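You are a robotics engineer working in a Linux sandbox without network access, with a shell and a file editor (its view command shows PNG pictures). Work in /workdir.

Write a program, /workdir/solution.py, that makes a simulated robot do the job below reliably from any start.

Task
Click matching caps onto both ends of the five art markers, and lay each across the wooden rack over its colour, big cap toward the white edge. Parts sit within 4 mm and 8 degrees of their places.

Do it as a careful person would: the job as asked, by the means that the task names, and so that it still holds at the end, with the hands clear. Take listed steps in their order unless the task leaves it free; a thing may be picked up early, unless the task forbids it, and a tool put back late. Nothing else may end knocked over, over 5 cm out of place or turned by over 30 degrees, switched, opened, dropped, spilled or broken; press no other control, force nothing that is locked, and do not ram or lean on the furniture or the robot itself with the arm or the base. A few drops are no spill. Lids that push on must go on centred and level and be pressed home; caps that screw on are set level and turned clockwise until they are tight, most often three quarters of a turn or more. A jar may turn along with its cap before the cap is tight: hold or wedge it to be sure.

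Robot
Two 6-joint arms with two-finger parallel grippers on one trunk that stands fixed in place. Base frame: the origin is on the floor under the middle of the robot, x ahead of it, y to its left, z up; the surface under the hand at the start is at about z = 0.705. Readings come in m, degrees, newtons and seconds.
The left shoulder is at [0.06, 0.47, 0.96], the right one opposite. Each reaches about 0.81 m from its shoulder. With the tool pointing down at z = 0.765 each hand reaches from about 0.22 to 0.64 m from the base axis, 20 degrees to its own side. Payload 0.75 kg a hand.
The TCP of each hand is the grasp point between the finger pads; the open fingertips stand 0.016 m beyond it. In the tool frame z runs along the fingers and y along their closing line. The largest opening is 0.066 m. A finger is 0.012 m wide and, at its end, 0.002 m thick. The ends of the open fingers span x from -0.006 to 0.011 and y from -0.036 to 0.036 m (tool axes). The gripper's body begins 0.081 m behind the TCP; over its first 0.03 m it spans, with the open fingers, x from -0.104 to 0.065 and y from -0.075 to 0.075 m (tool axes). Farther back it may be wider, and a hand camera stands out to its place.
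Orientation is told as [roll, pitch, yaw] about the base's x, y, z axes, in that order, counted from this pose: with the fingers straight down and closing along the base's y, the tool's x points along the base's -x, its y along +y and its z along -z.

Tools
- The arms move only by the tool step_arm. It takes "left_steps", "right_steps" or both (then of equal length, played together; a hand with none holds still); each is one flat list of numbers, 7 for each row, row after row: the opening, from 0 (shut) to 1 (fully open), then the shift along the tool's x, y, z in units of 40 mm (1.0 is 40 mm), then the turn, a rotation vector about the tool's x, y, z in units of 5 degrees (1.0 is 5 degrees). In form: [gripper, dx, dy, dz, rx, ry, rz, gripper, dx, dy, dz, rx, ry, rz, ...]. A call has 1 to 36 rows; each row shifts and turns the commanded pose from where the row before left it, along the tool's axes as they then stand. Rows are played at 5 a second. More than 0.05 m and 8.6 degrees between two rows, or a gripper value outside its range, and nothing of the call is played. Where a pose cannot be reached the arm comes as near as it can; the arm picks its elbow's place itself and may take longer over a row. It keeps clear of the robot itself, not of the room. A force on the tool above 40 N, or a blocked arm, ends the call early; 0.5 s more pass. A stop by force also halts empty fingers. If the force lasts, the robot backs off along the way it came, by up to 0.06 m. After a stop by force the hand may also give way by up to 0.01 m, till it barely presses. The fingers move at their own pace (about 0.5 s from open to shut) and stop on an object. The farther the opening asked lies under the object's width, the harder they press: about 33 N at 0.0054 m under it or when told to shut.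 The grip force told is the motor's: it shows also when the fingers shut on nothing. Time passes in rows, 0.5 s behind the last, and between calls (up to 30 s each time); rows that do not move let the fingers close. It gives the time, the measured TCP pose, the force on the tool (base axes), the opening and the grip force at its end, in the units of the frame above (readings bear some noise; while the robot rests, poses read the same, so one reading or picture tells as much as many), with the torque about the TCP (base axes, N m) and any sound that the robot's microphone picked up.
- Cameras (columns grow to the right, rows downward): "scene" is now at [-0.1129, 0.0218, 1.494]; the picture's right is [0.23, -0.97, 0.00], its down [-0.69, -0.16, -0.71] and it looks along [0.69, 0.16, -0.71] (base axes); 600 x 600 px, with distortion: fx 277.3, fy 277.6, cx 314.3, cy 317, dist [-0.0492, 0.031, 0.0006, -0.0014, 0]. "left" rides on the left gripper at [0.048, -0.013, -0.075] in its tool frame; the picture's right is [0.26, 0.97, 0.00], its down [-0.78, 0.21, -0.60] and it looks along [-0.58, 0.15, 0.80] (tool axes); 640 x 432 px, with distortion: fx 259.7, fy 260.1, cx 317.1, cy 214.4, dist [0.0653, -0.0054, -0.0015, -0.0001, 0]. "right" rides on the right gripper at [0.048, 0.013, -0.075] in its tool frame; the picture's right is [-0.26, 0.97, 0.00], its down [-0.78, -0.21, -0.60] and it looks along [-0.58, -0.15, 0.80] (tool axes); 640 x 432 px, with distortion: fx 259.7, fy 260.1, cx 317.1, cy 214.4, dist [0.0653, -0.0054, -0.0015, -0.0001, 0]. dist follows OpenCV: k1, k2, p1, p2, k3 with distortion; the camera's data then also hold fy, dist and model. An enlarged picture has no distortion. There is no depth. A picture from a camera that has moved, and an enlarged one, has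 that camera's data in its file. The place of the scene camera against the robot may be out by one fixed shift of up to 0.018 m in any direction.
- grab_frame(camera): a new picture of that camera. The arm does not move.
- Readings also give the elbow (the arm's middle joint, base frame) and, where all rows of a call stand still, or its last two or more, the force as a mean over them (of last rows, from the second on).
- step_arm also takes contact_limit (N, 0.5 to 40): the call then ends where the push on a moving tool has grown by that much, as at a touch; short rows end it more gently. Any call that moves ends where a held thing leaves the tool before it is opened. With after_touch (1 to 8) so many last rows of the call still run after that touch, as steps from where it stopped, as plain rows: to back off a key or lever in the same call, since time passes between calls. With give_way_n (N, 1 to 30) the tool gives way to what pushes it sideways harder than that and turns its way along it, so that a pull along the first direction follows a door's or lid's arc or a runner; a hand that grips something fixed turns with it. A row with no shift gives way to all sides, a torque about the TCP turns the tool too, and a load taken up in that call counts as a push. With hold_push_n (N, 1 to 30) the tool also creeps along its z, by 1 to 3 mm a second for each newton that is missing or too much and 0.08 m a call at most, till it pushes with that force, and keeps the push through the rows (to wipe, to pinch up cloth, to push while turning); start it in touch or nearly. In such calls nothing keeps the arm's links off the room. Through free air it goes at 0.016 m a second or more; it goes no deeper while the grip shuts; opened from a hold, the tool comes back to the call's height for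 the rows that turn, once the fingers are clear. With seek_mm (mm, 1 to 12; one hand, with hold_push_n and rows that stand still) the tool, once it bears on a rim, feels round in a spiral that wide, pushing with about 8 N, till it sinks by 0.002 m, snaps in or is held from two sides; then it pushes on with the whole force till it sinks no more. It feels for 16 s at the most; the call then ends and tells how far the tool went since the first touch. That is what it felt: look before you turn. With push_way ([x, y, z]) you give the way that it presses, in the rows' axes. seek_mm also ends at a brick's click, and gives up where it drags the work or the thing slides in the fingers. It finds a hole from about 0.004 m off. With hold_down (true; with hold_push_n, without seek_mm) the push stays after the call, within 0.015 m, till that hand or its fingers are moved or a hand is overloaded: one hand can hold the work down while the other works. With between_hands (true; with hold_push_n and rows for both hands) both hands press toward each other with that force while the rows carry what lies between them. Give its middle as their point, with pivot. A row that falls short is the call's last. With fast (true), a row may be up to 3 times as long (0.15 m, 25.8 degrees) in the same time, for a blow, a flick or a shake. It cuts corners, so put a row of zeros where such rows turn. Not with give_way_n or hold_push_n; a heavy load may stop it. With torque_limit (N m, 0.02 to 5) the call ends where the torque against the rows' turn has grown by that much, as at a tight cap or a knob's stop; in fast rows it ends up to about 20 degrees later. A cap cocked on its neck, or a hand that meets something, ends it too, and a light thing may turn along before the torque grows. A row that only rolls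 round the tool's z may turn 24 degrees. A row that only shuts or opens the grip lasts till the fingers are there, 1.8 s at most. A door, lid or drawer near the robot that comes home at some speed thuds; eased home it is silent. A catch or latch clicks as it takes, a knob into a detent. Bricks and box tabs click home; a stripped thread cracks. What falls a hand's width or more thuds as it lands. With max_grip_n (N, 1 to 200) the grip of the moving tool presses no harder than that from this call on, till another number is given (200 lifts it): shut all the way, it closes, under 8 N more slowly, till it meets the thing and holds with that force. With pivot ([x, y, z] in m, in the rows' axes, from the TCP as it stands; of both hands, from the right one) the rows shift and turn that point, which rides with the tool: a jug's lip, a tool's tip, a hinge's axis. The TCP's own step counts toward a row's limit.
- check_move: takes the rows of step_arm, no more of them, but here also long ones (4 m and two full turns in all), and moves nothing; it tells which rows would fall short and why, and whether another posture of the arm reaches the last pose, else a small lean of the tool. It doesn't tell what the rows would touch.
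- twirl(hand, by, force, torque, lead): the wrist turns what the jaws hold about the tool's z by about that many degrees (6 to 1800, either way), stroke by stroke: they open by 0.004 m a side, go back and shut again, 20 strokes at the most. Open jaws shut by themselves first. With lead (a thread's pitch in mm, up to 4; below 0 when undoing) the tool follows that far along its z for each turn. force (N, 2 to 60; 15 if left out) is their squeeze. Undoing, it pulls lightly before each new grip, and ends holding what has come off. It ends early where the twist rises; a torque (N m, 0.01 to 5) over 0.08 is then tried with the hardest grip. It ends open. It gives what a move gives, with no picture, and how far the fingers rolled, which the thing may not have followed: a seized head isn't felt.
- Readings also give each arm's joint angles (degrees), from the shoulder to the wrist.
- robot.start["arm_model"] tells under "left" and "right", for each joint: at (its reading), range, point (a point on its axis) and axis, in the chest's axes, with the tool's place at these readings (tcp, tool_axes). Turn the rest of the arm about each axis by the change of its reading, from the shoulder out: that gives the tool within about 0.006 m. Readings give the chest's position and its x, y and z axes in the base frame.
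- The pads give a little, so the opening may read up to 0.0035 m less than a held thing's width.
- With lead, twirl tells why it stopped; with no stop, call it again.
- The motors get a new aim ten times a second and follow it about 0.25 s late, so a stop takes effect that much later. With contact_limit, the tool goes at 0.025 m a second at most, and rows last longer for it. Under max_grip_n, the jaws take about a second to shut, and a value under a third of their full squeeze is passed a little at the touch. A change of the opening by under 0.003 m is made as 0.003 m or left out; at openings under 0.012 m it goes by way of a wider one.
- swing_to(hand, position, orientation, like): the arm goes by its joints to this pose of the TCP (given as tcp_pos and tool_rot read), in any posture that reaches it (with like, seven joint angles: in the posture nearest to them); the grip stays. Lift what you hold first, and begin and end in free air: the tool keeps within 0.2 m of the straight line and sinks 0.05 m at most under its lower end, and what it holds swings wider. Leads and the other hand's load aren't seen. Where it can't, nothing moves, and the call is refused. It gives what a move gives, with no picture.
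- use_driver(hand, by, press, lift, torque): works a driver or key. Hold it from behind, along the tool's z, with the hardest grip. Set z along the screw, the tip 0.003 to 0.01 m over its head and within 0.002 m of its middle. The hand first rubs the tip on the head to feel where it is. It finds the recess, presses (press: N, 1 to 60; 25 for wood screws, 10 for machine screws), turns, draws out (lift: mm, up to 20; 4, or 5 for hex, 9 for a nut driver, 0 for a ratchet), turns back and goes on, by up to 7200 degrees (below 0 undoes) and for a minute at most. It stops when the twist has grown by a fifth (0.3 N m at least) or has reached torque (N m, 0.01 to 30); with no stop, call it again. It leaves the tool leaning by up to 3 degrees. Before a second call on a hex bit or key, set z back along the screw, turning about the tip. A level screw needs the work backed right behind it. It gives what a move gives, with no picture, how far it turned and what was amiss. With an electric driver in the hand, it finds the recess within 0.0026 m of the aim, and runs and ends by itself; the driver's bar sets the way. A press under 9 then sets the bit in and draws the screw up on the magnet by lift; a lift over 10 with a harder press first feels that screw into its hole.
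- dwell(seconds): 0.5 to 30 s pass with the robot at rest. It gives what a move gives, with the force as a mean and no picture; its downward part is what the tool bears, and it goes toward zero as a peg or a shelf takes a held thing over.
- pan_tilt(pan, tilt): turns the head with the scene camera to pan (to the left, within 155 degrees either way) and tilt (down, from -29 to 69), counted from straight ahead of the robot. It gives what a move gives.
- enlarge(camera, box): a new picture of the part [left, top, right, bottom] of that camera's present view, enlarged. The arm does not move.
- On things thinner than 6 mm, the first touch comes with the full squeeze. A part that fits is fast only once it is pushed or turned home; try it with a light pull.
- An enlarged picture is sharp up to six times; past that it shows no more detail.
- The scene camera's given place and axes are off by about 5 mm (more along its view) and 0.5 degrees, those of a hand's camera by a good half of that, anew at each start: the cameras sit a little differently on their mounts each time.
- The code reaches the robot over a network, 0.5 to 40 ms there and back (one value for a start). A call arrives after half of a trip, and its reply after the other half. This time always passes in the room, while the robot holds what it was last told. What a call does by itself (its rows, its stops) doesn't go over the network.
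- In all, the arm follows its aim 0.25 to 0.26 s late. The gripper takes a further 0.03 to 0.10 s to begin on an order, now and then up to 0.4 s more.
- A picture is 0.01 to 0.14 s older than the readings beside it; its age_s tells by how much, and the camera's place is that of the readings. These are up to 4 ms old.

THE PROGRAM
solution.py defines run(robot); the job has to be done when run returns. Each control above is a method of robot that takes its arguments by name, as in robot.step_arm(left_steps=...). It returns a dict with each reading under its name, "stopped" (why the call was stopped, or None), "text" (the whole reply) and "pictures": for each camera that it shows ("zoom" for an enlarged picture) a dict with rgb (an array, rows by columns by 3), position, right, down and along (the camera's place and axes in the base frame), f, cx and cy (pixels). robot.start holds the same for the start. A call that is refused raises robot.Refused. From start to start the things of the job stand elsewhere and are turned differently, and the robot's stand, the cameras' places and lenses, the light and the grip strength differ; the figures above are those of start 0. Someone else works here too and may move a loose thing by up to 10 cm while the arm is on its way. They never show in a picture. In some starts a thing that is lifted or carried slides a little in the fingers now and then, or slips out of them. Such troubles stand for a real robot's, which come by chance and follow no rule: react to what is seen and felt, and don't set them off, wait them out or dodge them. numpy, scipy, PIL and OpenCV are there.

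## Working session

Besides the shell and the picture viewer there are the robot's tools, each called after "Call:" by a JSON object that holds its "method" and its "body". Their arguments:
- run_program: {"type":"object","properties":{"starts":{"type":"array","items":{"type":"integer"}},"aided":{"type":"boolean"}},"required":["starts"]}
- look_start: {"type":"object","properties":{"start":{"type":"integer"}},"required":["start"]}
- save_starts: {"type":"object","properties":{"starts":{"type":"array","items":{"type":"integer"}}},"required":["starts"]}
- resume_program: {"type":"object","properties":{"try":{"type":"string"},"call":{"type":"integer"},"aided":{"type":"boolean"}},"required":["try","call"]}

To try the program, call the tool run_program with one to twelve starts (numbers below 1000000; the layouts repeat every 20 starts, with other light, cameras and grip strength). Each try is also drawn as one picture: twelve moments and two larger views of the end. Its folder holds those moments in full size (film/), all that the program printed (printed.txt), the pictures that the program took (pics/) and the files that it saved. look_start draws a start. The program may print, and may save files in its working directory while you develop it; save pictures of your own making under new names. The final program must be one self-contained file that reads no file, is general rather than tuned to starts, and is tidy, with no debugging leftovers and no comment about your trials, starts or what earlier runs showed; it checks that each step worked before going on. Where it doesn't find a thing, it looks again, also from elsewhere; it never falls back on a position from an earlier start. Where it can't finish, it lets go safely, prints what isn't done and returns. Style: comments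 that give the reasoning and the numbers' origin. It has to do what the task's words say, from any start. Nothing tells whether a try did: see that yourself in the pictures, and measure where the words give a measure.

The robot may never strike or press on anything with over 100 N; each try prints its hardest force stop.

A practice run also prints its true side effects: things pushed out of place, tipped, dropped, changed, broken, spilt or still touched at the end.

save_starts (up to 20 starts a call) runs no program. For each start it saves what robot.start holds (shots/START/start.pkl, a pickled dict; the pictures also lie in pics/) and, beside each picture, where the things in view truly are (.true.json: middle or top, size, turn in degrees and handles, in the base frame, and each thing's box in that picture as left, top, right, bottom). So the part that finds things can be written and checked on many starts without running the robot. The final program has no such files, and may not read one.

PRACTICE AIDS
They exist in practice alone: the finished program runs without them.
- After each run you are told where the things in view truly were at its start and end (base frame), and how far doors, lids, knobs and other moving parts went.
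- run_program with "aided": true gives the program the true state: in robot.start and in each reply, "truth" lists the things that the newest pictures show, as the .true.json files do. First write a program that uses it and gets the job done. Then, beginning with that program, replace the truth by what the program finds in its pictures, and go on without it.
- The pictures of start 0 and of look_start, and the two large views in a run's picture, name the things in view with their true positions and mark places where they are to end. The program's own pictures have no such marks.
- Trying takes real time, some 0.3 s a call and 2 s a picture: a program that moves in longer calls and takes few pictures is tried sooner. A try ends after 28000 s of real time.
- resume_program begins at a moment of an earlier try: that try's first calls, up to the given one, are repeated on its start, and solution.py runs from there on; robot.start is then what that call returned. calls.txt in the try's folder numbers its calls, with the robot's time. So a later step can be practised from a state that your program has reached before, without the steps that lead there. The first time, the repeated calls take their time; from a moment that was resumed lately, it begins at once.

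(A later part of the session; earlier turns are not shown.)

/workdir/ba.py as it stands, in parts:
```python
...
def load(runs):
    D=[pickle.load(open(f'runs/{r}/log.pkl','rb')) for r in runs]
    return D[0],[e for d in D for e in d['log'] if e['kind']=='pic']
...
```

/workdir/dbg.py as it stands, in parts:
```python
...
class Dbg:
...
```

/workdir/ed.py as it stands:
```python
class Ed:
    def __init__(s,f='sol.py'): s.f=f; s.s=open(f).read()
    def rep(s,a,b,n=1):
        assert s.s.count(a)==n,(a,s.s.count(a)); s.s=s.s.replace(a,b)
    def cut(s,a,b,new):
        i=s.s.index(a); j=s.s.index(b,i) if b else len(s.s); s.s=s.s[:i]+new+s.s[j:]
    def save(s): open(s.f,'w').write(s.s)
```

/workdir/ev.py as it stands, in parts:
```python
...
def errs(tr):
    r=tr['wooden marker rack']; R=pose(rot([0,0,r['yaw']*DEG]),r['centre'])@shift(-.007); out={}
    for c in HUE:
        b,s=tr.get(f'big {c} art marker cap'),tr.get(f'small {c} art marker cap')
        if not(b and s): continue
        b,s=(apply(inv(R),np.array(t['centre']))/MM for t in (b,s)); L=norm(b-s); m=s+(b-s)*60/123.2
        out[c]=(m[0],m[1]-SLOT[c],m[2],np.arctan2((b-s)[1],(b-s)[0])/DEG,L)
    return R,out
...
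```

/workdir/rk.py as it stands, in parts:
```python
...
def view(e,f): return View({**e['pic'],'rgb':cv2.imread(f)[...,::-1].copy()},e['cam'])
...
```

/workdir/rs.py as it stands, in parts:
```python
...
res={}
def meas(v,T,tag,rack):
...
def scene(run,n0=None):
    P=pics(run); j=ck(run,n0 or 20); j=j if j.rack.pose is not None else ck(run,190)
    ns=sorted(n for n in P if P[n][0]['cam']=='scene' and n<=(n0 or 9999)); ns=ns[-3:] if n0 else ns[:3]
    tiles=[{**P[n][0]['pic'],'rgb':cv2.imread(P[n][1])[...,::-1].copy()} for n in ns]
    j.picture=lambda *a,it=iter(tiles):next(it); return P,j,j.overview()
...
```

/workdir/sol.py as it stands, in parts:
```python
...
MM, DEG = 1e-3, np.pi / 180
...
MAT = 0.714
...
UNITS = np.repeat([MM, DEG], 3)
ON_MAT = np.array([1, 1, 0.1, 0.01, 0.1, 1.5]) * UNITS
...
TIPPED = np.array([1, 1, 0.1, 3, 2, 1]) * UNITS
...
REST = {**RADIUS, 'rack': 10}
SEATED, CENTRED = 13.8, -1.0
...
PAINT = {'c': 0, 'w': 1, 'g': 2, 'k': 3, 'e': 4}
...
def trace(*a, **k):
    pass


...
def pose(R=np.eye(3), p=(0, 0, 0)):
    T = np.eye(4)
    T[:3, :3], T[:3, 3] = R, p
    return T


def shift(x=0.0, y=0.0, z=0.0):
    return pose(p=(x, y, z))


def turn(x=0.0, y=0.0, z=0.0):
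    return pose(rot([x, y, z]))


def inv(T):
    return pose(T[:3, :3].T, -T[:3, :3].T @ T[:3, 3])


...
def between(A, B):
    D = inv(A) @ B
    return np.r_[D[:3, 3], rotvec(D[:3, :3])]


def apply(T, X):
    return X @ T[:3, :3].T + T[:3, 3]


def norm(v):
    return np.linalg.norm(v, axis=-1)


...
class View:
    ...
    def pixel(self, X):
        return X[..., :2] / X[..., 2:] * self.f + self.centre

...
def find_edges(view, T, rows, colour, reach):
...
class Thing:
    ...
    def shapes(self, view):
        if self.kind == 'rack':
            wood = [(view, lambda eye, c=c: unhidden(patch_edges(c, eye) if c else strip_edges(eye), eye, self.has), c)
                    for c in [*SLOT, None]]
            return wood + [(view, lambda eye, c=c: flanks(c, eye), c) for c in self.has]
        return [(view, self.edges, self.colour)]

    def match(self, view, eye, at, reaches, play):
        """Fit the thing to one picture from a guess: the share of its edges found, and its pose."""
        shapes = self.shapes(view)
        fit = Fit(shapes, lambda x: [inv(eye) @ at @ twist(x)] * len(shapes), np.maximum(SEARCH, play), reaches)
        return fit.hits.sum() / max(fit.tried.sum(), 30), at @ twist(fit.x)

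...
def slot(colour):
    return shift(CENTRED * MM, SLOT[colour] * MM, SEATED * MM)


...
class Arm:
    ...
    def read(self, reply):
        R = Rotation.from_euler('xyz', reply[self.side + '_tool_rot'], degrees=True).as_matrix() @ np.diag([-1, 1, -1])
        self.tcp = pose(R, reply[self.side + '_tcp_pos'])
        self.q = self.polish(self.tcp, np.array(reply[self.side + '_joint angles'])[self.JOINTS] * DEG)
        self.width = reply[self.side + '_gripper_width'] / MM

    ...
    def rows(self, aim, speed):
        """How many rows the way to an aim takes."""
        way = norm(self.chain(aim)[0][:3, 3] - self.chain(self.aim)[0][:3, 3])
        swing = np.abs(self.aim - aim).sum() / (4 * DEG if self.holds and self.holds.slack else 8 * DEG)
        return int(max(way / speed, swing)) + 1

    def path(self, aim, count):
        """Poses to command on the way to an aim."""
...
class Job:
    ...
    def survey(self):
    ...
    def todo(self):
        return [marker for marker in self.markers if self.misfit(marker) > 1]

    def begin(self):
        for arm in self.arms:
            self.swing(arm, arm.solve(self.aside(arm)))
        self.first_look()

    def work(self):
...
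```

View /workdir/m.png

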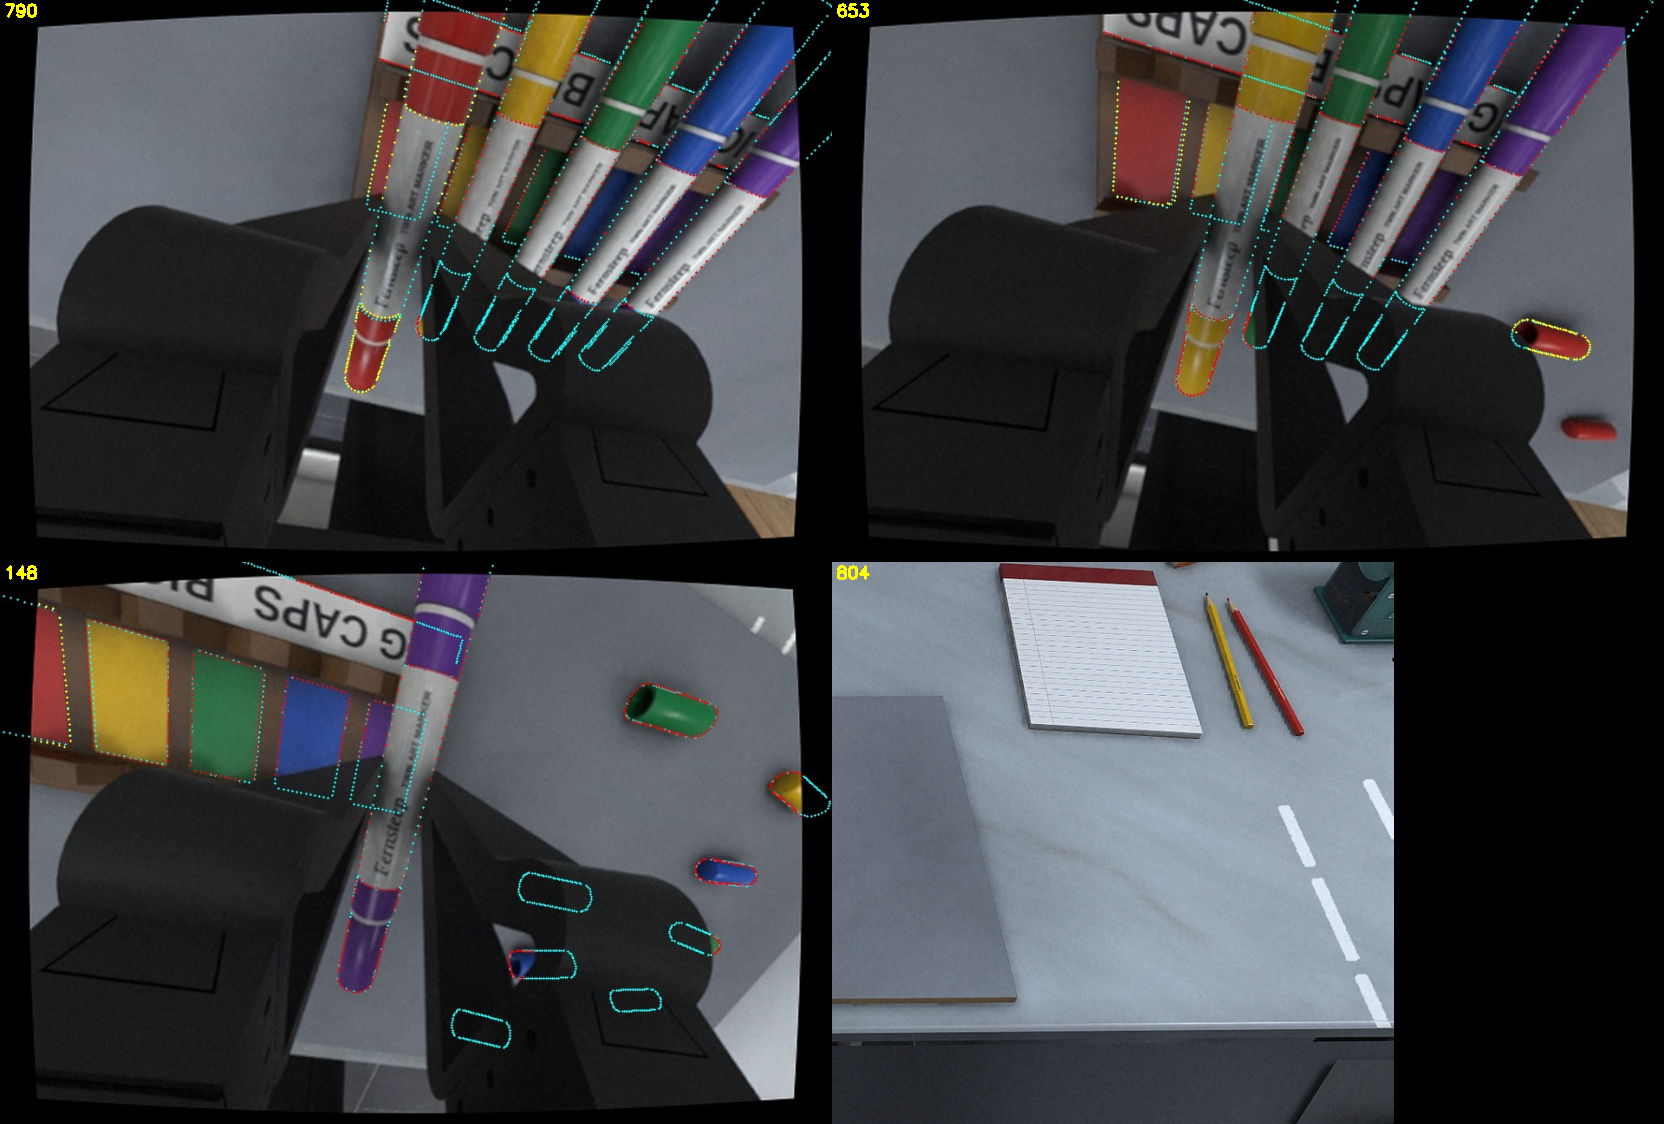

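```bash
cd /workdir && ls shots | tr '\n' ' '; ls shots/5 shots/5/pics; python3 - <<'E'
import json,glob
for s in range(20):
    f=glob.glob(f'shots/{s}/pics/*scene*.true.json')[0]; t=json.load(open(f)); t=t if isinstance(t,list) else t.get('things',t)
    d={x['name']:x for x in t}; r=d['wooden marker rack']; c=d['big green art marker cap']; k=[k for k in('centre','middle') if k in r][0]
    print(s,'rack-cap x',round((r[k][0]-c[k][0])*1000),'y',round((r[k][1]-c[k][1])*1000),'yaw',r.get('yaw',r.get('turn')),r.get('tilt'),r[k], [n for n in d if 'marker' not in n])
E
```

```text
0 1 10 11 12 13 14 15 16 17 18 19 2 3 4 5 6 7 8 9 shots/5:
pics
start.pkl

shots/5/pics:
000_left.json
000_left.png
000_left.true.json
000_right.json
000_right.png
000_right.true.json
000_scene.json
000_scene.png
000_scene.true.json
0 rack-cap x -68 y 182 yaw 7.0 0 [0.455, 0.094, 0.726] []
1 rack-cap x -32 y 196 yaw 7.0 0 [0.544, 0.035, 0.726] []
2 rack-cap x 22 y 197 yaw -4.0 0 [0.545, 0.159, 0.726] []
3 rack-cap x -190 y 177 yaw 23.0 0 [0.33, 0.159, 0.726] []
4 rack-cap x -78 y 142 yaw 84.0 0 [0.491, 0.025, 0.726] []
5 rack-cap x 42 y 111 yaw -74.0 1 [0.564, 0.073, 0.727] []
6 rack-cap x 31 y 126 yaw 96.0 0 [0.504, 0.038, 0.726] []
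7 rack-cap x -181 y 150 yaw -162.0 0 [0.341, 0.086, 0.726] []
8 rack-cap x 1 y 144 yaw -41.0 0 [0.523, 0.006, 0.726] []
9 rack-cap x 55 y 208 yaw 78.0 5 [0.527, 0.07, 0.725] []
10 rack-cap x -165 y 200 yaw 0.0 0 [0.407, 0.012, 0.726] []
11 rack-cap x 20 y 148 yaw 136.0 0 [0.492, -0.04, 0.726] []
12 rack-cap x 25 y 203 yaw -125.0 0 [0.498, 0.065, 0.726] []
13 rack-cap x -98 y 147 yaw -152.0 0 [0.524, 0.059, 0.726] []
14 rack-cap x -14 y 192 yaw -14.0 0 [0.513, 0.042, 0.726] []
15 rack-cap x -163 y 164 yaw -1.0 0 [0.459, 0.076, 0.726] []
16 rack-cap x -153 y 189 yaw 146.0 0 [0.32, -0.049, 0.726] []
17 rack-cap x -7 y 143 yaw -21.0 0 [0.569, -0.089, 0.726] []
18 rack-cap x -60 y 185 yaw 86.0 0 [0.462, 0.139, 0.726] []
19 rack-cap x -13 y 197 yaw 90.0 0 [0.46, 0.03, 0.726] []
```

```bash
cd /workdir && cat > e9.py <<'E'
from ed import Ed
e=Ed()
e.rep("TIPPED = np.array([1, 1, 0.1, 3, 2, 1]) * UNITS\n","")
e.rep("MAT = 0.714\n","TABLE, MAT = 0.705, 0.714\n")
e.rep("np.array([1, 0.6, 0.3, 1, 1])[paint[keep]], len(rows)","np.array([1, 0.6, 0.3, 1, 1])[paint[keep]], tried")
e.rep("    return rows[keep, :3], found[keep]","    tried = len(rows) if view.camera == 'scene' else np.sum(keep | lit | (paint == PAINT['k']))\n    return rows[keep, :3], found[keep]")
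e.rep('''def face(kind):''','''def stances(at):
    """The two ways in which the rack can stand about a pose: level, or tipped from the mat's far edge onto the table."""
    middle, yaw = shift(*at[:2, 3], MAT + REST['rack'] * MM), turn(z=np.arctan2(at[1, 0], at[0, 0]))
    overhang = np.abs(yaw[0, :2]) @ [47, 84] + 15
    return middle @ yaw, middle @ turn(y=(MAT - TABLE) / MM / overhang) @ yaw


def face(kind):''')
e.rep('''            share, at = thing.match(view, eye, at, reaches, TIPPED if thing is self.rack else thing.play)
''','''            if thing is self.rack:
                level, tipped = (thing.match(view, eye, stance, reaches, ON_MAT) for stance in stances(at))
                trace('stances', round(level[0], 2), round(tipped[0], 2))
                share, at = tipped if tipped[0] > level[0] + 0.08 else level
            else:
                share, at = thing.match(view, eye, at, reaches, thing.play)
''')
e.cut("            if thing is self.rack and at[2, 2] > np.cos","            if thing.pose is not None and norm(between(thing.pose, at)","")
e.save()
E
python3 e9.py
cat > sv3.py <<'E'
# survey offline; per run: tilt found / true, stance shares, along errors
import sys
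from rs import *
from ev import errs
allr=[]
for run in sorted(sum((glob.glob(f'runs/{t}*') for t in sys.argv[1:]),[])):
    run=run[5:]; log=pickle.load(open(f'runs/{run}/log.pkl','rb'))['log']; tr={}; T={}
    for e in log:
        if e['kind']=='pic' and e['truth']: tr={**tr,**{t['name']:t for t in e['truth']}}; T[e['n']]=tr
    ns=sorted(int(g.split('/ck')[-1][:-4]) for g in glob.glob(f'runs/{run}/ck*.pkl')); out=[]; last=None; rp=None; cnt=0
    for n in ns:
        if run=='023_start11' and n>600: continue
        t=T[max(k for k in T if k<=n)]; _,e=errs(t); key={c for c in e if abs(e[c][2]-12)<8 and abs(e[c][1])<5}
        if key==last and n!=ns[-1]: continue
        last=key; cnt+=1
        if cnt>7 and n!=ns[-1]: continue
        P,j,v=scene(run,n); j.make_room=lambda *a:0; j.overview=lambda:v; j.rack.has=set(key); sh={}; st=[]
        if rp is not None: j.rack.pose=rp
        sol.trace=lambda k,*a:sh.__setitem__(str(a[1]),max(a[2],default=0)) if k=='locate' else st.append(a) if k=='stances' else None
        j.survey(); rp=j.rack.pose
        d=[(between(j.rack.pose@slot(m.colour),m.pose)/UNITS)[[0,1,5]]+[CENTRED-e[m.colour][0],0,0] for m in j.markers if m.colour in key]
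        allr+=d; print(run,n,np.array(st[0]),'tilt',round(np.arccos(min(j.rack.pose[2,2],1))/DEG),t['wooden marker rack']['tilt'],'err',np.array([x[0] for x in d]).round(1),'lat',round(max([abs(x[1]) for x in d],default=0),1))
a=np.array(allr); a=a[abs(a).max(1)<8]; print(len(a),len(allr),a.mean(0),a.std(0))
E
python3 sv3.py 028 025 023 | sed 's/  */ /g'
```

```text
023_start11 6 [0.82 0.67] tilt 0 0 err [] lat 0
023_start11 154 [0.8 0.62] tilt 0 0 err [-0.2] lat 0.6
023_start11 307 [0.76 0.49] tilt 0 0 err [-0.8 -0.9] lat 0.4
023_start11 434 [0.68 0.28] tilt 0 0 err [-0.8 -0.9 -0.3] lat 0.5
023_start11 570 [0.59 0.22] tilt 0 0 err [-0.8 -0.7 -0.3 0.5] lat 0.6
023_start13 6 [0.88 0.57] tilt 0 0 err [] lat 0
023_start13 154 [0.84 0.5 ] tilt 0 0 err [-1.5] lat 1.2
023_start13 296 [0.82 0.37] tilt 0 0 err [-1.5 -0.7] lat 1.2
023_start13 459 [0.79 0.38] tilt 0 0 err [-0.9 -0.7 -0.9] lat 0.9
023_start13 592 [0.71 0.32] tilt 0 0 err [-0.9 -0.8 -1. -0.1] lat 1.0
023_start13 726 [0.63 0.37] tilt 0 0 err [-0.8 -0.8 -1. -0.1 0. ] lat 1.1
023_start3 6 [0.78 0.69] tilt 0 0 err [] lat 0
023_start3 152 [0.79 0.54] tilt 0 0 err [0.6] lat 0.1
023_start3 278 [0.81 0.57] tilt 0 0 err [0.6 1. ] lat 0.1
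023_start3 400 [0.83 0.58] tilt 0 0 err [0. 0.1 0.4] lat 0.3
023_start3 526 [0.81 0.57] tilt 0 0 err [0.4 0.1 0.1 0.4] lat 0.5
023_start3 653 [0.74 0.47] tilt 0 0 err [0.5 0.5 0.1 0.2 0.6] lat 0.7
025_start11 9 [0.82 0.67] tilt 0 0 err [] lat 0
025_start11 154 [0.8 0.62] tilt 0 0 err [-0.5] lat 0.6
025_start11 280 [0.76 0.5 ] tilt 0 0 err [-0.7 -0.6] lat 0.4
025_start11 408 [0.68 0.24] tilt 0 0 err [-0.7 -0.5 -0.4] lat 0.5
025_start11 541 [0.58 0.22] tilt 0 0 err [-0.7 -0.4 -0.4 0.1] lat 0.6
025_start11 796 [0.49 0.18] tilt 0 0 err [-0.4 -0.3 -0. -0. -0.3] lat 0.7
025_start12 9 [0.75 0.55] tilt 0 0 err [] lat 0
025_start12 145 [0.67 0.48] tilt 0 0 err [0.5] lat 0.2
025_start12 279 [0.57 0.36] tilt 0 0 err [0.9 0.6] lat 0.1
025_start12 487 [0.51 0.21] tilt 0 0 err [1.2 0.3 0.6] lat 0.2
025_start12 618 [0.49 0.23] tilt 0 0 err [ 1.2 0.5 0.6 -0.1] lat 0.3
025_start12 752 [0.47 0.13] tilt 0 0 err [ 0.2 -0.1 -0. -0.1 -0.7] lat 0.4
025_start15 9 [0.81 0.69] tilt 0 0 err [] lat 0
025_start15 143 [0.83 0.47] tilt 0 0 err [0.1] lat 0.1
025_start15 279 [0.84 0.52] tilt 0 0 err [-0. 0.1] lat 0.2
025_start15 410 [0.81 0.62] tilt 0 0 err [-0.8 -0.1 -0. ] lat 0.3
025_start15 540 [0.79 0.6 ] tilt 0 0 err [-0.8 -0.7 -0. 0. ] lat 0.7
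025_start15 668 [0.76 0.56] tilt 0 0 err [-1. -0.7 -0.7 0. -0. ] lat 0.9
025_start17 9 [0.77 0.64] tilt 0 0 err [] lat 0
025_start17 149 [0.79 0.56] tilt 0 0 err [-2.2] lat 0.2
025_start17 282 [0.79 0.5 ] tilt 0 0 err [-2.1 -1.9] lat 0.3
025_start17 417 [0.74 0.37] tilt 0 0 err [-1.8 -2.3 -2.2] lat 0.6
025_start17 555 [0.67 0.35] tilt 0 0 err [-1.2 -1.5 -1.4 -1.3] lat 1.0
025_start17 656 [0.71 0.44] tilt 0 0 err [-1. -1.2 -1.2] lat 1.1
025_start17 683 [0.66 0.35] tilt 0 0 err [-1. -1.1 -1.3 -1.4] lat 1.1
025_start17 1089 [0.69 0.36] tilt 0 0 err [ 0.1 -1.1 -1.5 -1.6] lat 1.3
025_start5 9 [0.83 0.59] tilt 0 1 err [] lat 0
025_start5 151 [0.83 0.56] tilt 0 1 err [-0.7] lat 1.5
025_start5 284 [0.81 0.51] tilt 0 1 err [-0.7 -0.4] lat 1.5
025_start5 416 [0.85 0.42] tilt 0 0 err [-0.2 -0.4 -0.6] lat 0.6
025_start5 691 [0.8 0.33] tilt 0 0 err [-0.4 -0.6 -0.9 -0.2] lat 0.8
025_start5 821 [0.78 0.2 ] tilt 0 0 err [-0.5 -0.5 -0.8 -0.2 0. ] lat 0.8
025_start5 852 [0.73 0.2 ] tilt 0 0 err [-0.9 -0.5 -0.8 -0.2 -0. ] lat 0.9
025_start9 9 [0.55 0.8 ] tilt 5 5 err [] lat 0
025_start9 151 [0.86 0.49] tilt 0 0 err [0.2] lat 0.6
025_start9 280 [0.47 0.84] tilt 5 5 err [-0.1 0.4] lat 0.3
025_start9 417 [0.47 0.81] tilt 5 5 err [0.2 0.3 0.3] lat 0.4
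025_start9 690 [0.32 0.78] tilt 5 5 err [-0.8 -0.2 -0. -0.2] lat 0.5
025_start9 837 [0.17 0.7 ] tilt 5 5 err [-0.5 -0.3 -0.1 -0.2 0.3] lat 0.5
025_start9 995 [0.21 0.78] tilt 5 5 err [ 0.4 -0.1 -0.4 -0.2] lat 0.4
025_start9 1217 [0.21 0.68] tilt 5 5 err [-0.4 -0.9 -0.7 -0.6 -0.5] lat 0.5
028_start0 9 [0.83 0.41] tilt 0 0 err [] lat 0
028_start0 181 [0.83 0.5 ] tilt 0 0 err [0.1] lat 0.1
028_start0 330 [0.85 0.66] tilt 0 0 err [0.4 0. ] lat 0.2
028_start0 466 [0.84 0.63] tilt 0 0 err [0.3 0.4 0. ] lat 0.3
028_start0 669 [0.83 0.57] tilt 0 0 err [0.5 0.3 0.4 0.1] lat 0.6
028_start0 805 [0.78 0.55] tilt 0 0 err [0.1 0.5 0.4 0.5 0.1] lat 0.8
028_start0 1351 [0.83 0.57] tilt 0 0 err [0.2 0.8 0.3 0.3] lat 0.6
028_start0 2668 [0.82 0.6 ] tilt 0 0 err [ 0. 0.5 -0.3 -0.3] lat 0.6
028_start1 9 [0.85 0.42] tilt 0 0 err [] lat 0
028_start1 168 [0.81 0.51] tilt 0 0 err [-0.4] lat 0.1
028_start1 351 [0.83 0.59] tilt 0 0 err [-0.5 -0.5] lat 0.2
028_start1 490 [0.83 0.58] tilt 0 0 err [-0.2 -0.6 -0.6] lat 0.4
028_start1 662 [0.78 0.55] tilt 0 0 err [-0.2 -0.3 -0.6 -0.6] lat 0.7
028_start1 798 [0.73 0.48] tilt 0 0 err [ 0.2 -0.1 -0.3 -0.5 -0.5] lat 0.9
028_start1 1158 [0.74 0.45] tilt 0 0 err [ 0.2 -0.4 -0.6 -0.9 -0.8] lat 0.9
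028_start17 9 [0.79 0.64] tilt 0 0 err [] lat 0
028_start17 166 [0.79 0.59] tilt 0 0 err [-1.8] lat 0.1
028_start17 307 [0.79 0.5 ] tilt 0 0 err [-1.5 -1.6] lat 0.2
028_start17 446 [0.74 0.37] tilt 0 0 err [-1.5 -1.7 -1.9] lat 0.5
028_start17 596 [0.66 0.36] tilt 0 0 err [-1.3 -1.7 -1.8 -1.9] lat 1.0
028_start17 741 [0.62 0.38] tilt 0 0 err [-0.8 -1. -1.6 -1.8 -2.1] lat 1.2
028_start17 806 [0.59 0.34] tilt 0 0 err [-0.9 -1.3 -1.6 -1.8] lat 1.0
028_start17 2603 [0.59 0.35] tilt 0 0 err [-0.8 -1.4 -1. -0.9 -0.5] lat 1.2
028_start2 9 [0.82 0.43] tilt 0 0 err [] lat 0
028_start2 162 [0.82 0.58] tilt 0 0 err [-0.5] lat 0.1
028_start2 309 [0.8 0.56] tilt 0 0 err [-0.2 -0.4] lat 0.2
028_start2 448 [0.75 0.42] tilt 0 0 err [-0.8 -0.4 -0.5] lat 0.4
028_start2 578 [0.71 0.42] tilt 0 0 err [-0.3 -0.7 -0.4 -0.6] lat 0.9
028_start2 720 [0.65 0.42] tilt 0 0 err [ 0.4 -0.1 -0.6 -0.4 -0.6] lat 1.1
028_start4 9 [0.83 0.62] tilt 0 0 err [] lat 0
028_start4 197 [0.8 0.55] tilt 0 0 err [-0.5] lat 0.4
028_start4 342 [0.77 0.51] tilt 0 0 err [-0.6 -0.6] lat 0.4
028_start4 479 [0.75 0.41] tilt 0 0 err [-0.4 -0.6 -0.6] lat 0.4
028_start4 624 [0.72 0.29] tilt 0 0 err [-0.4 -0.3 -0.5 -0.5] lat 0.6
028_start4 790 [0.69 0.21] tilt 0 0 err [-0. 0.1 -0.3 0.1 0. ] lat 0.7
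028_start9 9 [0.56 0.87] tilt 5 5 err [] lat 0
028_start9 172 [0.45 0.74] tilt 5 5 err [-0.1] lat 0.2
028_start9 324 [0.49 0.78] tilt 5 5 err [0.4 0.3] lat 0.1
028_start9 476 [0.4 0.76] tilt 5 5 err [-0.3 0.1 -0.1] lat 0.4
028_start9 609 [0.3 0.72] tilt 5 5 err [-0.6 -0.2 -0.2 -0.4] lat 0.3
028_start9 751 [0.17 0.72] tilt 5 5 err [-0.4 -0.4 -0.5 0.1 -0.2] lat 0.2
262 262 [-0.42 0.17 -0.03] [0.66 0.44 0.19]
```

```bash
cd /workdir && cat > tk.py <<'E'
import sys
from rs import *
ims=[]
for a in sys.argv[1:]:
    run,n=a.split(':'); n=int(n)
    P,j,v=scene(run,n); r=j.rack
    sh,at=r.match(v,j.head,stances(r.pose)[0],(8,4,3),ON_MAT); T=inv(j.head)@at
    c=v.pixel(T[:3,3]).astype(int); x0,y0=c[0]-130,max(c[1]-95,0); S=3.2
    im=cv2.resize(v.raw[y0:y0+170,x0:x0+260,::-1],None,fx=S,fy=S,interpolation=cv2.INTER_CUBIC).copy()
    for _,ed,col in r.shapes(v):
        rows=ed(inv(T)[:3,3]); X,p,nn,w,_=find_edges(v,T,rows,col,3)
        for q in v.pixel(apply(T,rows[:,:3])): cv2.circle(im,tuple(np.round((q-[x0,y0]+.5)*S-.5).astype(int)),0,(255,255,0),-1)
        for q in p: cv2.circle(im,tuple(np.round((q-[x0,y0]+.5)*S-.5).astype(int)),1,(0,0,255) if col!='red' else (0,255,255),-1)
    ims.append(im); res.clear(); meas(v,T,'s',Thing('rack',None)); print(a,res)
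cv2.imwrite('m.png',np.vstack([np.hstack(ims[:2]),np.hstack(ims[2:])]))
E
python3 tk.py 028_start17:9 028_start17:596 028_start2:9 028_start2:578
```

```text
028_start17:9 {('s', 'far', 'farend'): [-0.1], ('s', 'far', 'long'): [-0.0], ('s', 'far', 'out'): [0.0], ('s', 'far', 'end'): [1.1]}
028_start17:596 {('s', 'far', 'farend'): [0.5], ('s', 'far', 'long'): [0.1], ('s', 'far', 'out'): [-0.2], ('s', 'far', 'end'): [1.1]}
028_start2:9 {('s', 'far', 'farend'): [0.0], ('s', 'far', 'long'): [-0.0], ('s', 'far', 'out'): [-0.0], ('s', 'far', 'end'): [0.8]}
028_start2:578 {('s', 'far', 'farend'): [0.7], ('s', 'far', 'long'): [0.3], ('s', 'far', 'out'): [-0.2], ('s', 'far', 'end'): [1.0]}
```

View /workdir/m.png

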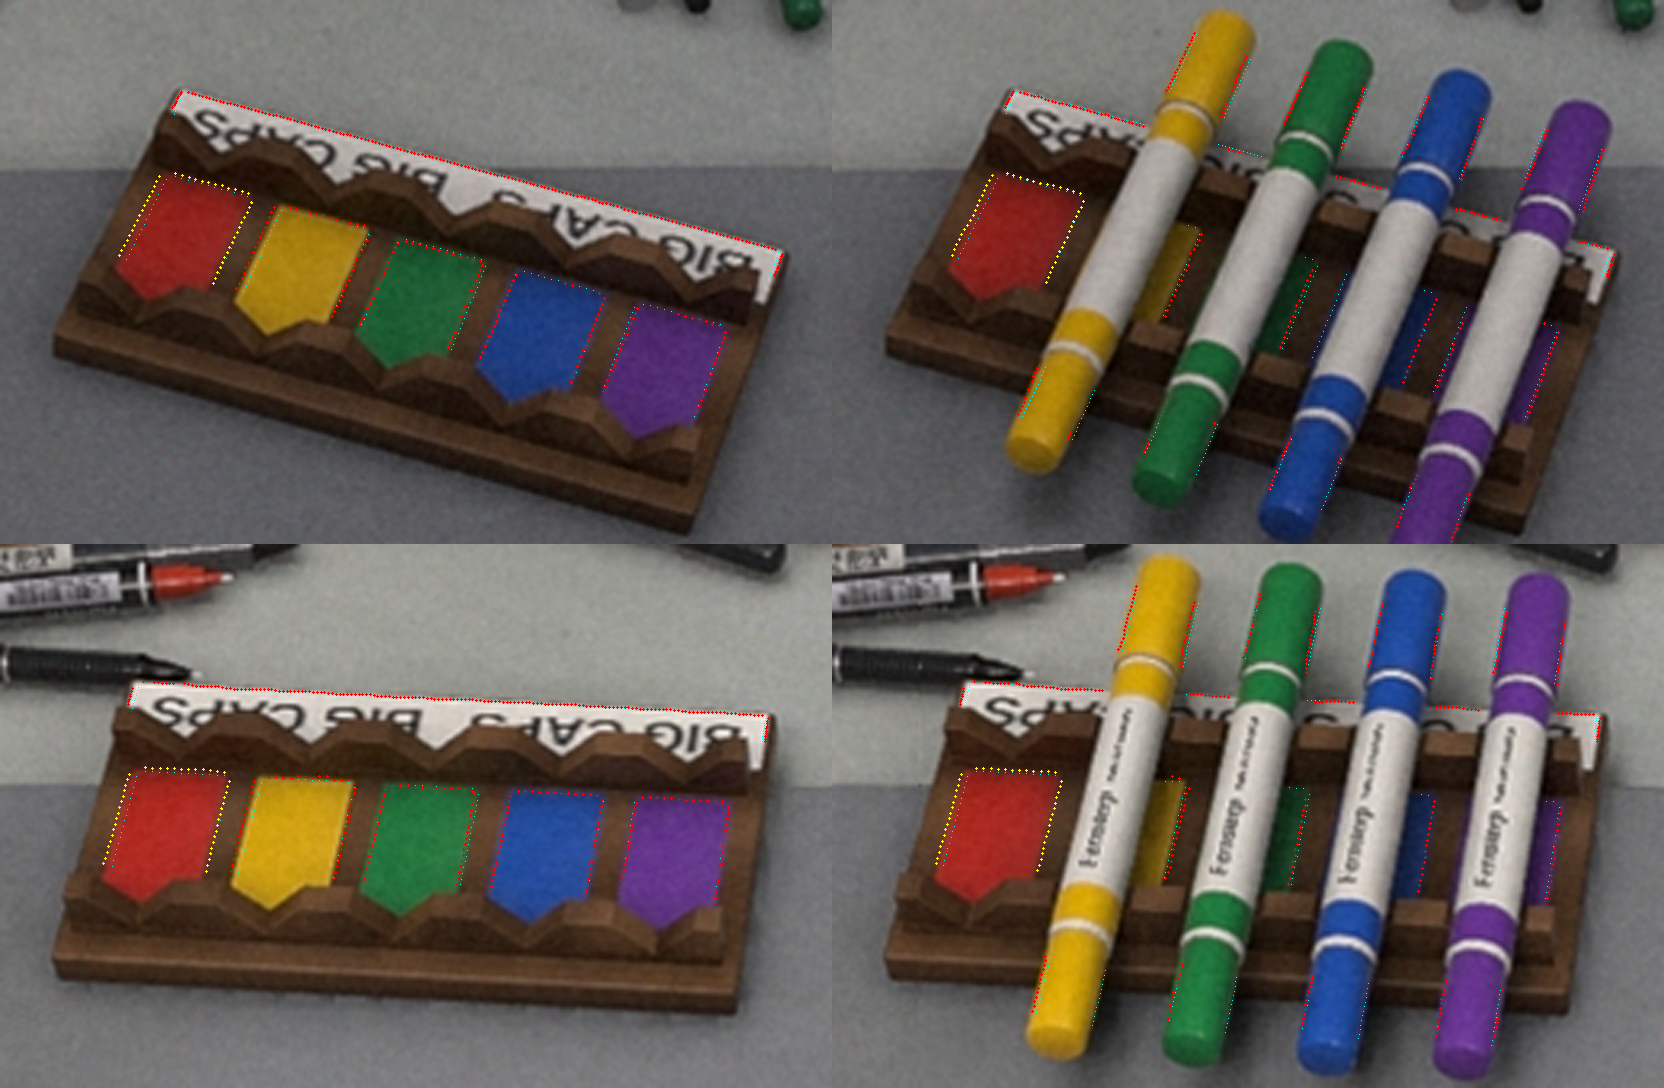

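```bash
cd /workdir && cat > stub.py <<'E'
import sys; sys.path.insert(0,'/workdir')
from dbg import *
def run(robot):
    d=Dbg(); j=Job(robot); survey=j.survey
    def capped():
        if d.n>1500: raise Done
        Job.survey(j)
    Job.capped=1
    try:
        j.begin()
        ck=d.check
        def check(job):
            ck(job)
            if d.n>1500: raise Done
        d.check=check
        j.work(); print('todo',[str(m) for m in j.todo()],[(str(m),m.slack) for m in j.markers if m.slack])
    except Done: print('CAPPED')
    finally: d.save(j)
E
python3 - <<'E'
s=open('/workdir/stub.py').read()
a=s.index("; survey=j.survey"); b=s.index("    try:")
open('/workdir/stub.py','w').write(s[:a]+"\n"+s[b:])
E
cp stub.py solution.py; cat solution.py; df -h . | tail -1; du -sh runs
```

```text
import sys; sys.path.insert(0,'/workdir')
from dbg import *
def run(robot):
    d=Dbg(); j=Job(robot)
    try:
        j.begin()
        ck=d.check
        def check(job):
            ck(job)
            if d.n>1500: raise Done
        d.check=check
        j.work(); print('todo',[str(m) for m in j.todo()],[(str(m),m.slack) for m in j.markers if m.slack])
    except Done: print('CAPPED')
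    finally: d.save(j)
/dev/vda        252G  6.9G   75G   9% /
4.8G	runs
```

Call:
{"method": "run_program", "body": {"starts": [0,1,17,6,7,8], "aided": true}}

```text
start 0: the program ran to its end; ended at 1045 s after 718 calls; force stops 0; side effects: none; picture: runs/029_start0/film.png
truly, at the start (base frame, m): wooden marker rack middle [0.455, 0.094, 0.726], turned 7.0 degrees; red art marker middle [0.472, 0.295, 0.721], turned 92.0 degrees; yellow art marker middle [0.381, 0.29, 0.721], turned 101.0 degrees; green art marker middle [0.32, 0.275, 0.721], turned 93.0 degrees; blue art marker middle [0.529, 0.28, 0.721], turned 99.0 degrees; purple art marker middle [0.427, 0.27, 0.721], turned 97.0 degrees; big red art marker cap middle [0.42, -0.083, 0.722], turned 101.0 degrees; small red art marker cap middle [0.36, -0.191, 0.721], turned 105.0 degrees; big yellow art marker cap middle [0.314, -0.088, 0.722], turned 90.0 degrees; small yellow art marker cap middle [0.518, -0.195, 0.721], turned 82.0 degrees; big green art marker cap middle [0.523, -0.088, 0.722], turned 105.0 degrees; small green art marker cap middle [0.417, -0.2, 0.721], turned 86.0 degrees; big blue art marker cap middle [0.372, -0.102, 0.722], turned 111.0 degrees; small blue art marker cap middle [0.463, -0.185, 0.721], turned 100.0 degrees; big purple art marker cap middle [0.465, -0.098, 0.722], turned 86.0 degrees; small purple art marker cap middle [0.316, -0.197, 0.721], turned 90.0 degrees
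truly, at the end (base frame, m): wooden marker rack middle [0.455, 0.094, 0.726], turned 7.0 degrees; red art marker middle [0.454, 0.158, 0.738], turned 98.0 degrees; yellow art marker middle [0.458, 0.126, 0.738], turned 97.0 degrees; green art marker middle [0.462, 0.095, 0.738], turned -83.0 degrees; blue art marker middle [0.466, 0.063, 0.738], turned -83.0 degrees; purple art marker middle [0.469, 0.031, 0.738], turned -83.0 degrees; big red art marker cap middle [0.502, 0.164, 0.738], turned 97.0 degrees; small red art marker cap middle [0.379, 0.149, 0.738], turned -83.0 degrees; big yellow art marker cap middle [0.505, 0.132, 0.738], turned 97.0 degrees; small yellow art marker cap middle [0.383, 0.117, 0.738], turned -83.0 degrees; big green art marker cap middle [0.51, 0.1, 0.738], turned 97.0 degrees; small green art marker cap middle [0.388, 0.086, 0.738], turned -83.0 degrees; big blue art marker cap middle [0.514, 0.069, 0.738], turned 97.0 degrees; small blue art marker cap middle [0.392, 0.054, 0.738], turned -83.0 degrees; big purple art marker cap middle [0.517, 0.037, 0.738], turned 97.0 degrees; small purple art marker cap middle [0.395, 0.022, 0.738], turned -83.0 degrees
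todo [] []

start 1: the program ran to its end; ended at 1165 s after 782 calls; force stops 0; side effects: none; picture: runs/029_start1/film.png
truly, at the start (base frame, m): wooden marker rack middle [0.544, 0.035, 0.726], turned 7.0 degrees; red art marker middle [0.527, 0.222, 0.721], turned 97.0 degrees; yellow art marker middle [0.437, 0.218, 0.721], turned 106.0 degrees; green art marker middle [0.375, 0.203, 0.721], turned 98.0 degrees; blue art marker middle [0.585, 0.207, 0.721], turned 104.0 degrees; purple art marker middle [0.482, 0.198, 0.721], turned 102.0 degrees; big red art marker cap middle [0.473, -0.155, 0.722], turned 107.0 degrees; small red art marker cap middle [0.413, -0.262, 0.721], turned 105.0 degrees; big yellow art marker cap middle [0.367, -0.16, 0.722], turned 96.0 degrees; small yellow art marker cap middle [0.571, -0.268, 0.721], turned 82.0 degrees; big green art marker cap middle [0.576, -0.161, 0.722], turned 110.0 degrees; small green art marker cap middle [0.47, -0.272, 0.721], turned 86.0 degrees; big blue art marker cap middle [0.425, -0.174, 0.722], turned 116.0 degrees; small blue art marker cap middle [0.516, -0.258, 0.721], turned 100.0 degrees; big purple art marker cap middle [0.518, -0.17, 0.722], turned 92.0 degrees; small purple art marker cap middle [0.369, -0.269, 0.721], turned 90.0 degrees
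truly, at the end (base frame, m): wooden marker rack middle [0.544, 0.035, 0.726], turned 7.0 degrees; red art marker middle [0.543, 0.1, 0.738], turned -83.0 degrees; yellow art marker middle [0.548, 0.068, 0.738], turned -87.0 degrees; green art marker middle [0.553, 0.036, 0.738], turned -83.0 degrees; blue art marker middle [0.556, 0.004, 0.738], turned 97.0 degrees; purple art marker middle [0.56, -0.027, 0.738], turned 97.0 degrees; big red art marker cap middle [0.591, 0.106, 0.738], turned 97.0 degrees; small red art marker cap middle [0.469, 0.09, 0.738], turned -83.0 degrees; big yellow art marker cap middle [0.596, 0.074, 0.738], turned 97.0 degrees; small yellow art marker cap middle [0.474, 0.059, 0.738], turned -83.0 degrees; big green art marker cap middle [0.6, 0.042, 0.738], turned 97.0 degrees; small green art marker cap middle [0.478, 0.027, 0.738], turned -83.0 degrees; big blue art marker cap middle [0.604, 0.01, 0.738], turned -83.0 degrees; small blue art marker cap middle [0.482, -0.005, 0.738], turned -83.0 degrees; big purple art marker cap middle [0.607, -0.021, 0.738], turned -80.0 degrees; small purple art marker cap middle [0.485, -0.037, 0.738], turned -83.0 degrees
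todo [] []

start 17: the program ran to its end; ended at 1125 s after 743 calls; force stops 0; side effects: none; picture: runs/029_start17/film.png
truly, at the start (base frame, m): wooden marker rack middle [0.569, -0.089, 0.726], turned -21.0 degrees; red art marker middle [0.523, 0.15, 0.721], turned 101.0 degrees; yellow art marker middle [0.432, 0.145, 0.721], turned 110.0 degrees; green art marker middle [0.371, 0.129, 0.721], turned 102.0 degrees; blue art marker middle [0.58, 0.136, 0.721], turned 108.0 degrees; purple art marker middle [0.478, 0.125, 0.721], turned 106.0 degrees; big red art marker cap middle [0.474, -0.228, 0.722], turned 111.0 degrees; small red art marker cap middle [0.415, -0.336, 0.721], turned 107.0 degrees; big yellow art marker cap middle [0.368, -0.234, 0.722], turned 101.0 degrees; small yellow art marker cap middle [0.573, -0.34, 0.721], turned 84.0 degrees; big green art marker cap middle [0.576, -0.232, 0.722], turned 114.0 degrees; small green art marker cap middle [0.472, -0.345, 0.721], turned 88.0 degrees; big blue art marker cap middle [0.426, -0.248, 0.722], turned 120.0 degrees; small blue art marker cap middle [0.518, -0.33, 0.721], turned 102.0 degrees; big purple art marker cap middle [0.519, -0.243, 0.722], turned 97.0 degrees; small purple art marker cap middle [0.371, -0.343, 0.721], turned 92.0 degrees
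truly, at the end (base frame, m): wooden marker rack middle [0.569, -0.089, 0.726], turned -21.0 degrees; red art marker middle [0.6, -0.032, 0.738], turned 69.0 degrees; yellow art marker middle [0.586, -0.061, 0.738], turned 69.0 degrees; green art marker middle [0.576, -0.092, 0.738], turned 69.0 degrees; blue art marker middle [0.565, -0.122, 0.738], turned 69.0 degrees; purple art marker middle [0.555, -0.152, 0.738], turned 69.0 degrees; big red art marker cap middle [0.645, -0.049, 0.738], turned -111.0 degrees; small red art marker cap middle [0.53, -0.006, 0.738], turned 69.0 degrees; big yellow art marker cap middle [0.631, -0.078, 0.738], turned -111.0 degrees; small yellow art marker cap middle [0.516, -0.035, 0.738], turned 69.0 degrees; big green art marker cap middle [0.621, -0.108, 0.738], turned 69.0 degrees; small green art marker cap middle [0.506, -0.065, 0.738], turned -111.0 degrees; big blue art marker cap middle [0.61, -0.139, 0.738], turned -111.0 degrees; small blue art marker cap middle [0.495, -0.095, 0.738], turned 69.0 degrees; big purple art marker cap middle [0.599, -0.169, 0.738], turned -110.0 degrees; small purple art marker cap middle [0.484, -0.125, 0.738], turned -111.0 degrees
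todo [] []

start 6: the program ran to its end; ended at 1096 s after 742 calls; force stops 0; side effects: none; picture: runs/029_start6/film.png
truly, at the start (base frame, m): wooden marker rack middle [0.504, 0.038, 0.726], turned 96.0 degrees; red art marker middle [0.422, 0.295, 0.721], turned 90.0 degrees; yellow art marker middle [0.331, 0.29, 0.721], turned 100.0 degrees; green art marker middle [0.27, 0.275, 0.721], turned 91.0 degrees; blue art marker middle [0.479, 0.28, 0.721], turned 97.0 degrees; purple art marker middle [0.377, 0.27, 0.721], turned 95.0 degrees; big red art marker cap middle [0.37, -0.083, 0.722], turned 99.0 degrees; small red art marker cap middle [0.31, -0.191, 0.721], turned 105.0 degrees; big yellow art marker cap middle [0.264, -0.088, 0.722], turned 88.0 degrees; small yellow art marker cap middle [0.468, -0.195, 0.721], turned 82.0 degrees; big green art marker cap middle [0.473, -0.088, 0.722], turned 102.0 degrees; small green art marker cap middle [0.367, -0.2, 0.721], turned 86.0 degrees; big blue art marker cap middle [0.322, -0.102, 0.722], turned 109.0 degrees; small blue art marker cap middle [0.413, -0.185, 0.721], turned 100.0 degrees; big purple art marker cap middle [0.415, -0.098, 0.722], turned 84.0 degrees; small purple art marker cap middle [0.266, -0.197, 0.721], turned 90.0 degrees
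truly, at the end (base frame, m): wooden marker rack middle [0.505, 0.038, 0.726], turned 96.0 degrees; red art marker middle [0.44, 0.038, 0.738], turned 5.0 degrees; yellow art marker middle [0.472, 0.041, 0.738], turned 6.0 degrees; green art marker middle [0.504, 0.045, 0.738], turned 6.0 degrees; blue art marker middle [0.536, 0.048, 0.738], turned 6.0 degrees; purple art marker middle [0.568, 0.051, 0.738], turned 6.0 degrees; big red art marker cap middle [0.436, 0.086, 0.738], turned -174.0 degrees; small red art marker cap middle [0.448, -0.037, 0.738], turned 6.0 degrees; big yellow art marker cap middle [0.467, 0.089, 0.738], turned -174.0 degrees; small yellow art marker cap middle [0.479, -0.033, 0.738], turned 6.0 degrees; big green art marker cap middle [0.499, 0.093, 0.738], turned -174.0 degrees; small green art marker cap middle [0.511, -0.03, 0.738], turned 6.0 degrees; big blue art marker cap middle [0.531, 0.096, 0.738], turned -174.0 degrees; small blue art marker cap middle [0.543, -0.026, 0.738], turned 6.0 degrees; big purple art marker cap middle [0.563, 0.099, 0.738], turned -174.0 degrees; small purple art marker cap middle [0.575, -0.023, 0.738], turned 6.0 degrees
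todo [] []

start 7: the program ran to its end; ended at 1123 s after 787 calls; force stops 0; side effects: none; picture: runs/029_start7/film.png
truly, at the start (base frame, m): wooden marker rack middle [0.341, 0.086, 0.726], turned -162.0 degrees; red art marker middle [0.466, 0.318, 0.721], turned 78.0 degrees; yellow art marker middle [0.376, 0.312, 0.721], turned 87.0 degrees; green art marker middle [0.315, 0.296, 0.721], turned 79.0 degrees; blue art marker middle [0.524, 0.304, 0.721], turned 85.0 degrees; purple art marker middle [0.422, 0.292, 0.721], turned 83.0 degrees; big red art marker cap middle [0.419, -0.061, 0.722], turned 83.0 degrees; small red art marker cap middle [0.361, -0.169, 0.721], turned 105.0 degrees; big yellow art marker cap middle [0.313, -0.067, 0.722], turned 73.0 degrees; small yellow art marker cap middle [0.519, -0.172, 0.721], turned 81.0 degrees; big green art marker cap middle [0.522, -0.064, 0.722], turned 86.0 degrees; small green art marker cap middle [0.418, -0.178, 0.721], turned 85.0 degrees; big blue art marker cap middle [0.372, -0.081, 0.722], turned 93.0 degrees; small blue art marker cap middle [0.464, -0.163, 0.721], turned 100.0 degrees; big purple art marker cap middle [0.464, -0.075, 0.722], turned 69.0 degrees; small purple art marker cap middle [0.317, -0.176, 0.721], turned 89.0 degrees
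truly, at the end (base frame, m): wooden marker rack middle [0.341, 0.086, 0.726], turned -162.0 degrees; red art marker middle [0.355, 0.023, 0.738], turned 0.0 degrees; yellow art marker middle [0.344, 0.054, 0.738], turned -71.0 degrees; green art marker middle [0.357, 0.258, 0.722], turned 30.0 degrees; blue art marker middle [0.324, 0.114, 0.738], turned -72.0 degrees; purple art marker middle [0.313, 0.144, 0.738], turned 108.0 degrees; big red art marker cap middle [0.309, 0.009, 0.738], turned -72.0 degrees; small red art marker cap middle [0.426, 0.047, 0.738], turned 108.0 degrees; big yellow art marker cap middle [0.299, 0.039, 0.738], turned -72.0 degrees; small yellow art marker cap middle [0.416, 0.077, 0.738], turned 108.0 degrees; big green art marker cap middle [0.392, -0.189, 0.722], turned -90.0 degrees; small green art marker cap middle [0.397, 0.191, 0.721], turned 31.0 degrees; big blue art marker cap middle [0.278, 0.099, 0.738], turned -72.0 degrees; small blue art marker cap middle [0.395, 0.138, 0.738], turned 108.0 degrees; big purple art marker cap middle [0.268, 0.13, 0.738], turned -72.0 degrees; small purple art marker cap middle [0.385, 0.168, 0.738], turned 108.0 degrees
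left hand out of reach, approached as far as the arm can: looking again
left hand out of reach, approached as far as the arm can: looking again
left hand out of reach, approached as far as the arm can: looking again
left hand out of reach, approached as far as the arm can: looking again
left hand out of reach, approached as far as the arm can: looking again
left hand out of reach, approached as far as the arm can: looking again
left hand out of reach, approached as far as the arm can: looking again
left hand out of reach, approached as far as the arm can: looking again
left hand out of reach, approached as far as the arm can: looking again
left hand out of reach, approached as far as the arm can: looking again
left hand out of reach, approached as far as the arm can: looking again
left hand out of reach, approached as far as the arm can: looking again
the blue marker is nowhere to be seen: looking again
todo ['green marker'] [('green marker', {'small'})]

start 8: the program ran to its end; ended at 1224 s after 802 calls; force stops 0; side effects: none; picture: runs/029_start8/film.png
truly, at the start (base frame, m): wooden marker rack middle [0.523, 0.006, 0.726], turned -41.0 degrees; red art marker middle [0.472, 0.245, 0.721], turned 101.0 degrees; yellow art marker middle [0.381, 0.24, 0.721], turned 110.0 degrees; green art marker middle [0.32, 0.225, 0.721], turned 102.0 degrees; blue art marker middle [0.529, 0.23, 0.721], turned 108.0 degrees; purple art marker middle [0.427, 0.22, 0.721], turned 106.0 degrees; big red art marker cap middle [0.42, -0.133, 0.722], turned 112.0 degrees; small red art marker cap middle [0.36, -0.241, 0.721], turned 106.0 degrees; big yellow art marker cap middle [0.314, -0.138, 0.722], turned 102.0 degrees; small yellow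 art marker cap middle [0.518, -0.245, 0.721], turned 83.0 degrees; big green art marker cap middle [0.522, -0.138, 0.722], turned 115.0 degrees; small green art marker cap middle [0.417, -0.25, 0.721], turned 87.0 degrees; big blue art marker cap middle [0.372, -0.153, 0.722], turned 120.0 degrees; small blue art marker cap middle [0.463, -0.235, 0.721], turned 101.0 degrees; big purple art marker cap middle [0.465, -0.148, 0.722], turned 98.0 degrees; small purple art marker cap middle [0.316, -0.247, 0.721], turned 91.0 degrees
truly, at the end (base frame, m): wooden marker rack middle [0.524, 0.007, 0.726], turned -41.0 degrees; red art marker middle [0.573, 0.049, 0.738], turned 77.0 degrees; yellow art marker middle [0.552, 0.025, 0.738], turned 54.0 degrees; green art marker middle [0.53, 0.002, 0.738], turned -166.0 degrees; blue art marker middle [0.509, -0.022, 0.738], turned -138.0 degrees; purple art marker middle [0.488, -0.046, 0.738], turned 59.0 degrees; big red art marker cap middle [0.61, 0.017, 0.738], turned 49.0 degrees; small red art marker cap middle [0.517, 0.098, 0.738], turned -131.0 degrees; big yellow art marker cap middle [0.588, -0.007, 0.738], turned 49.0 degrees; small yellow art marker cap middle [0.495, 0.074, 0.738], turned -131.0 degrees; big green art marker cap middle [0.566, -0.03, 0.738], turned 49.0 degrees; small green art marker cap middle [0.473, 0.051, 0.738], turned -131.0 degrees; big blue art marker cap middle [0.545, -0.054, 0.738], turned 49.0 degrees; small blue art marker cap middle [0.452, 0.027, 0.738], turned -131.0 degrees; big purple art marker cap middle [0.524, -0.078, 0.738], turned 49.0 degrees; small purple art marker cap middle [0.431, 0.003, 0.738], turned -131.0 degrees
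todo [] []
```

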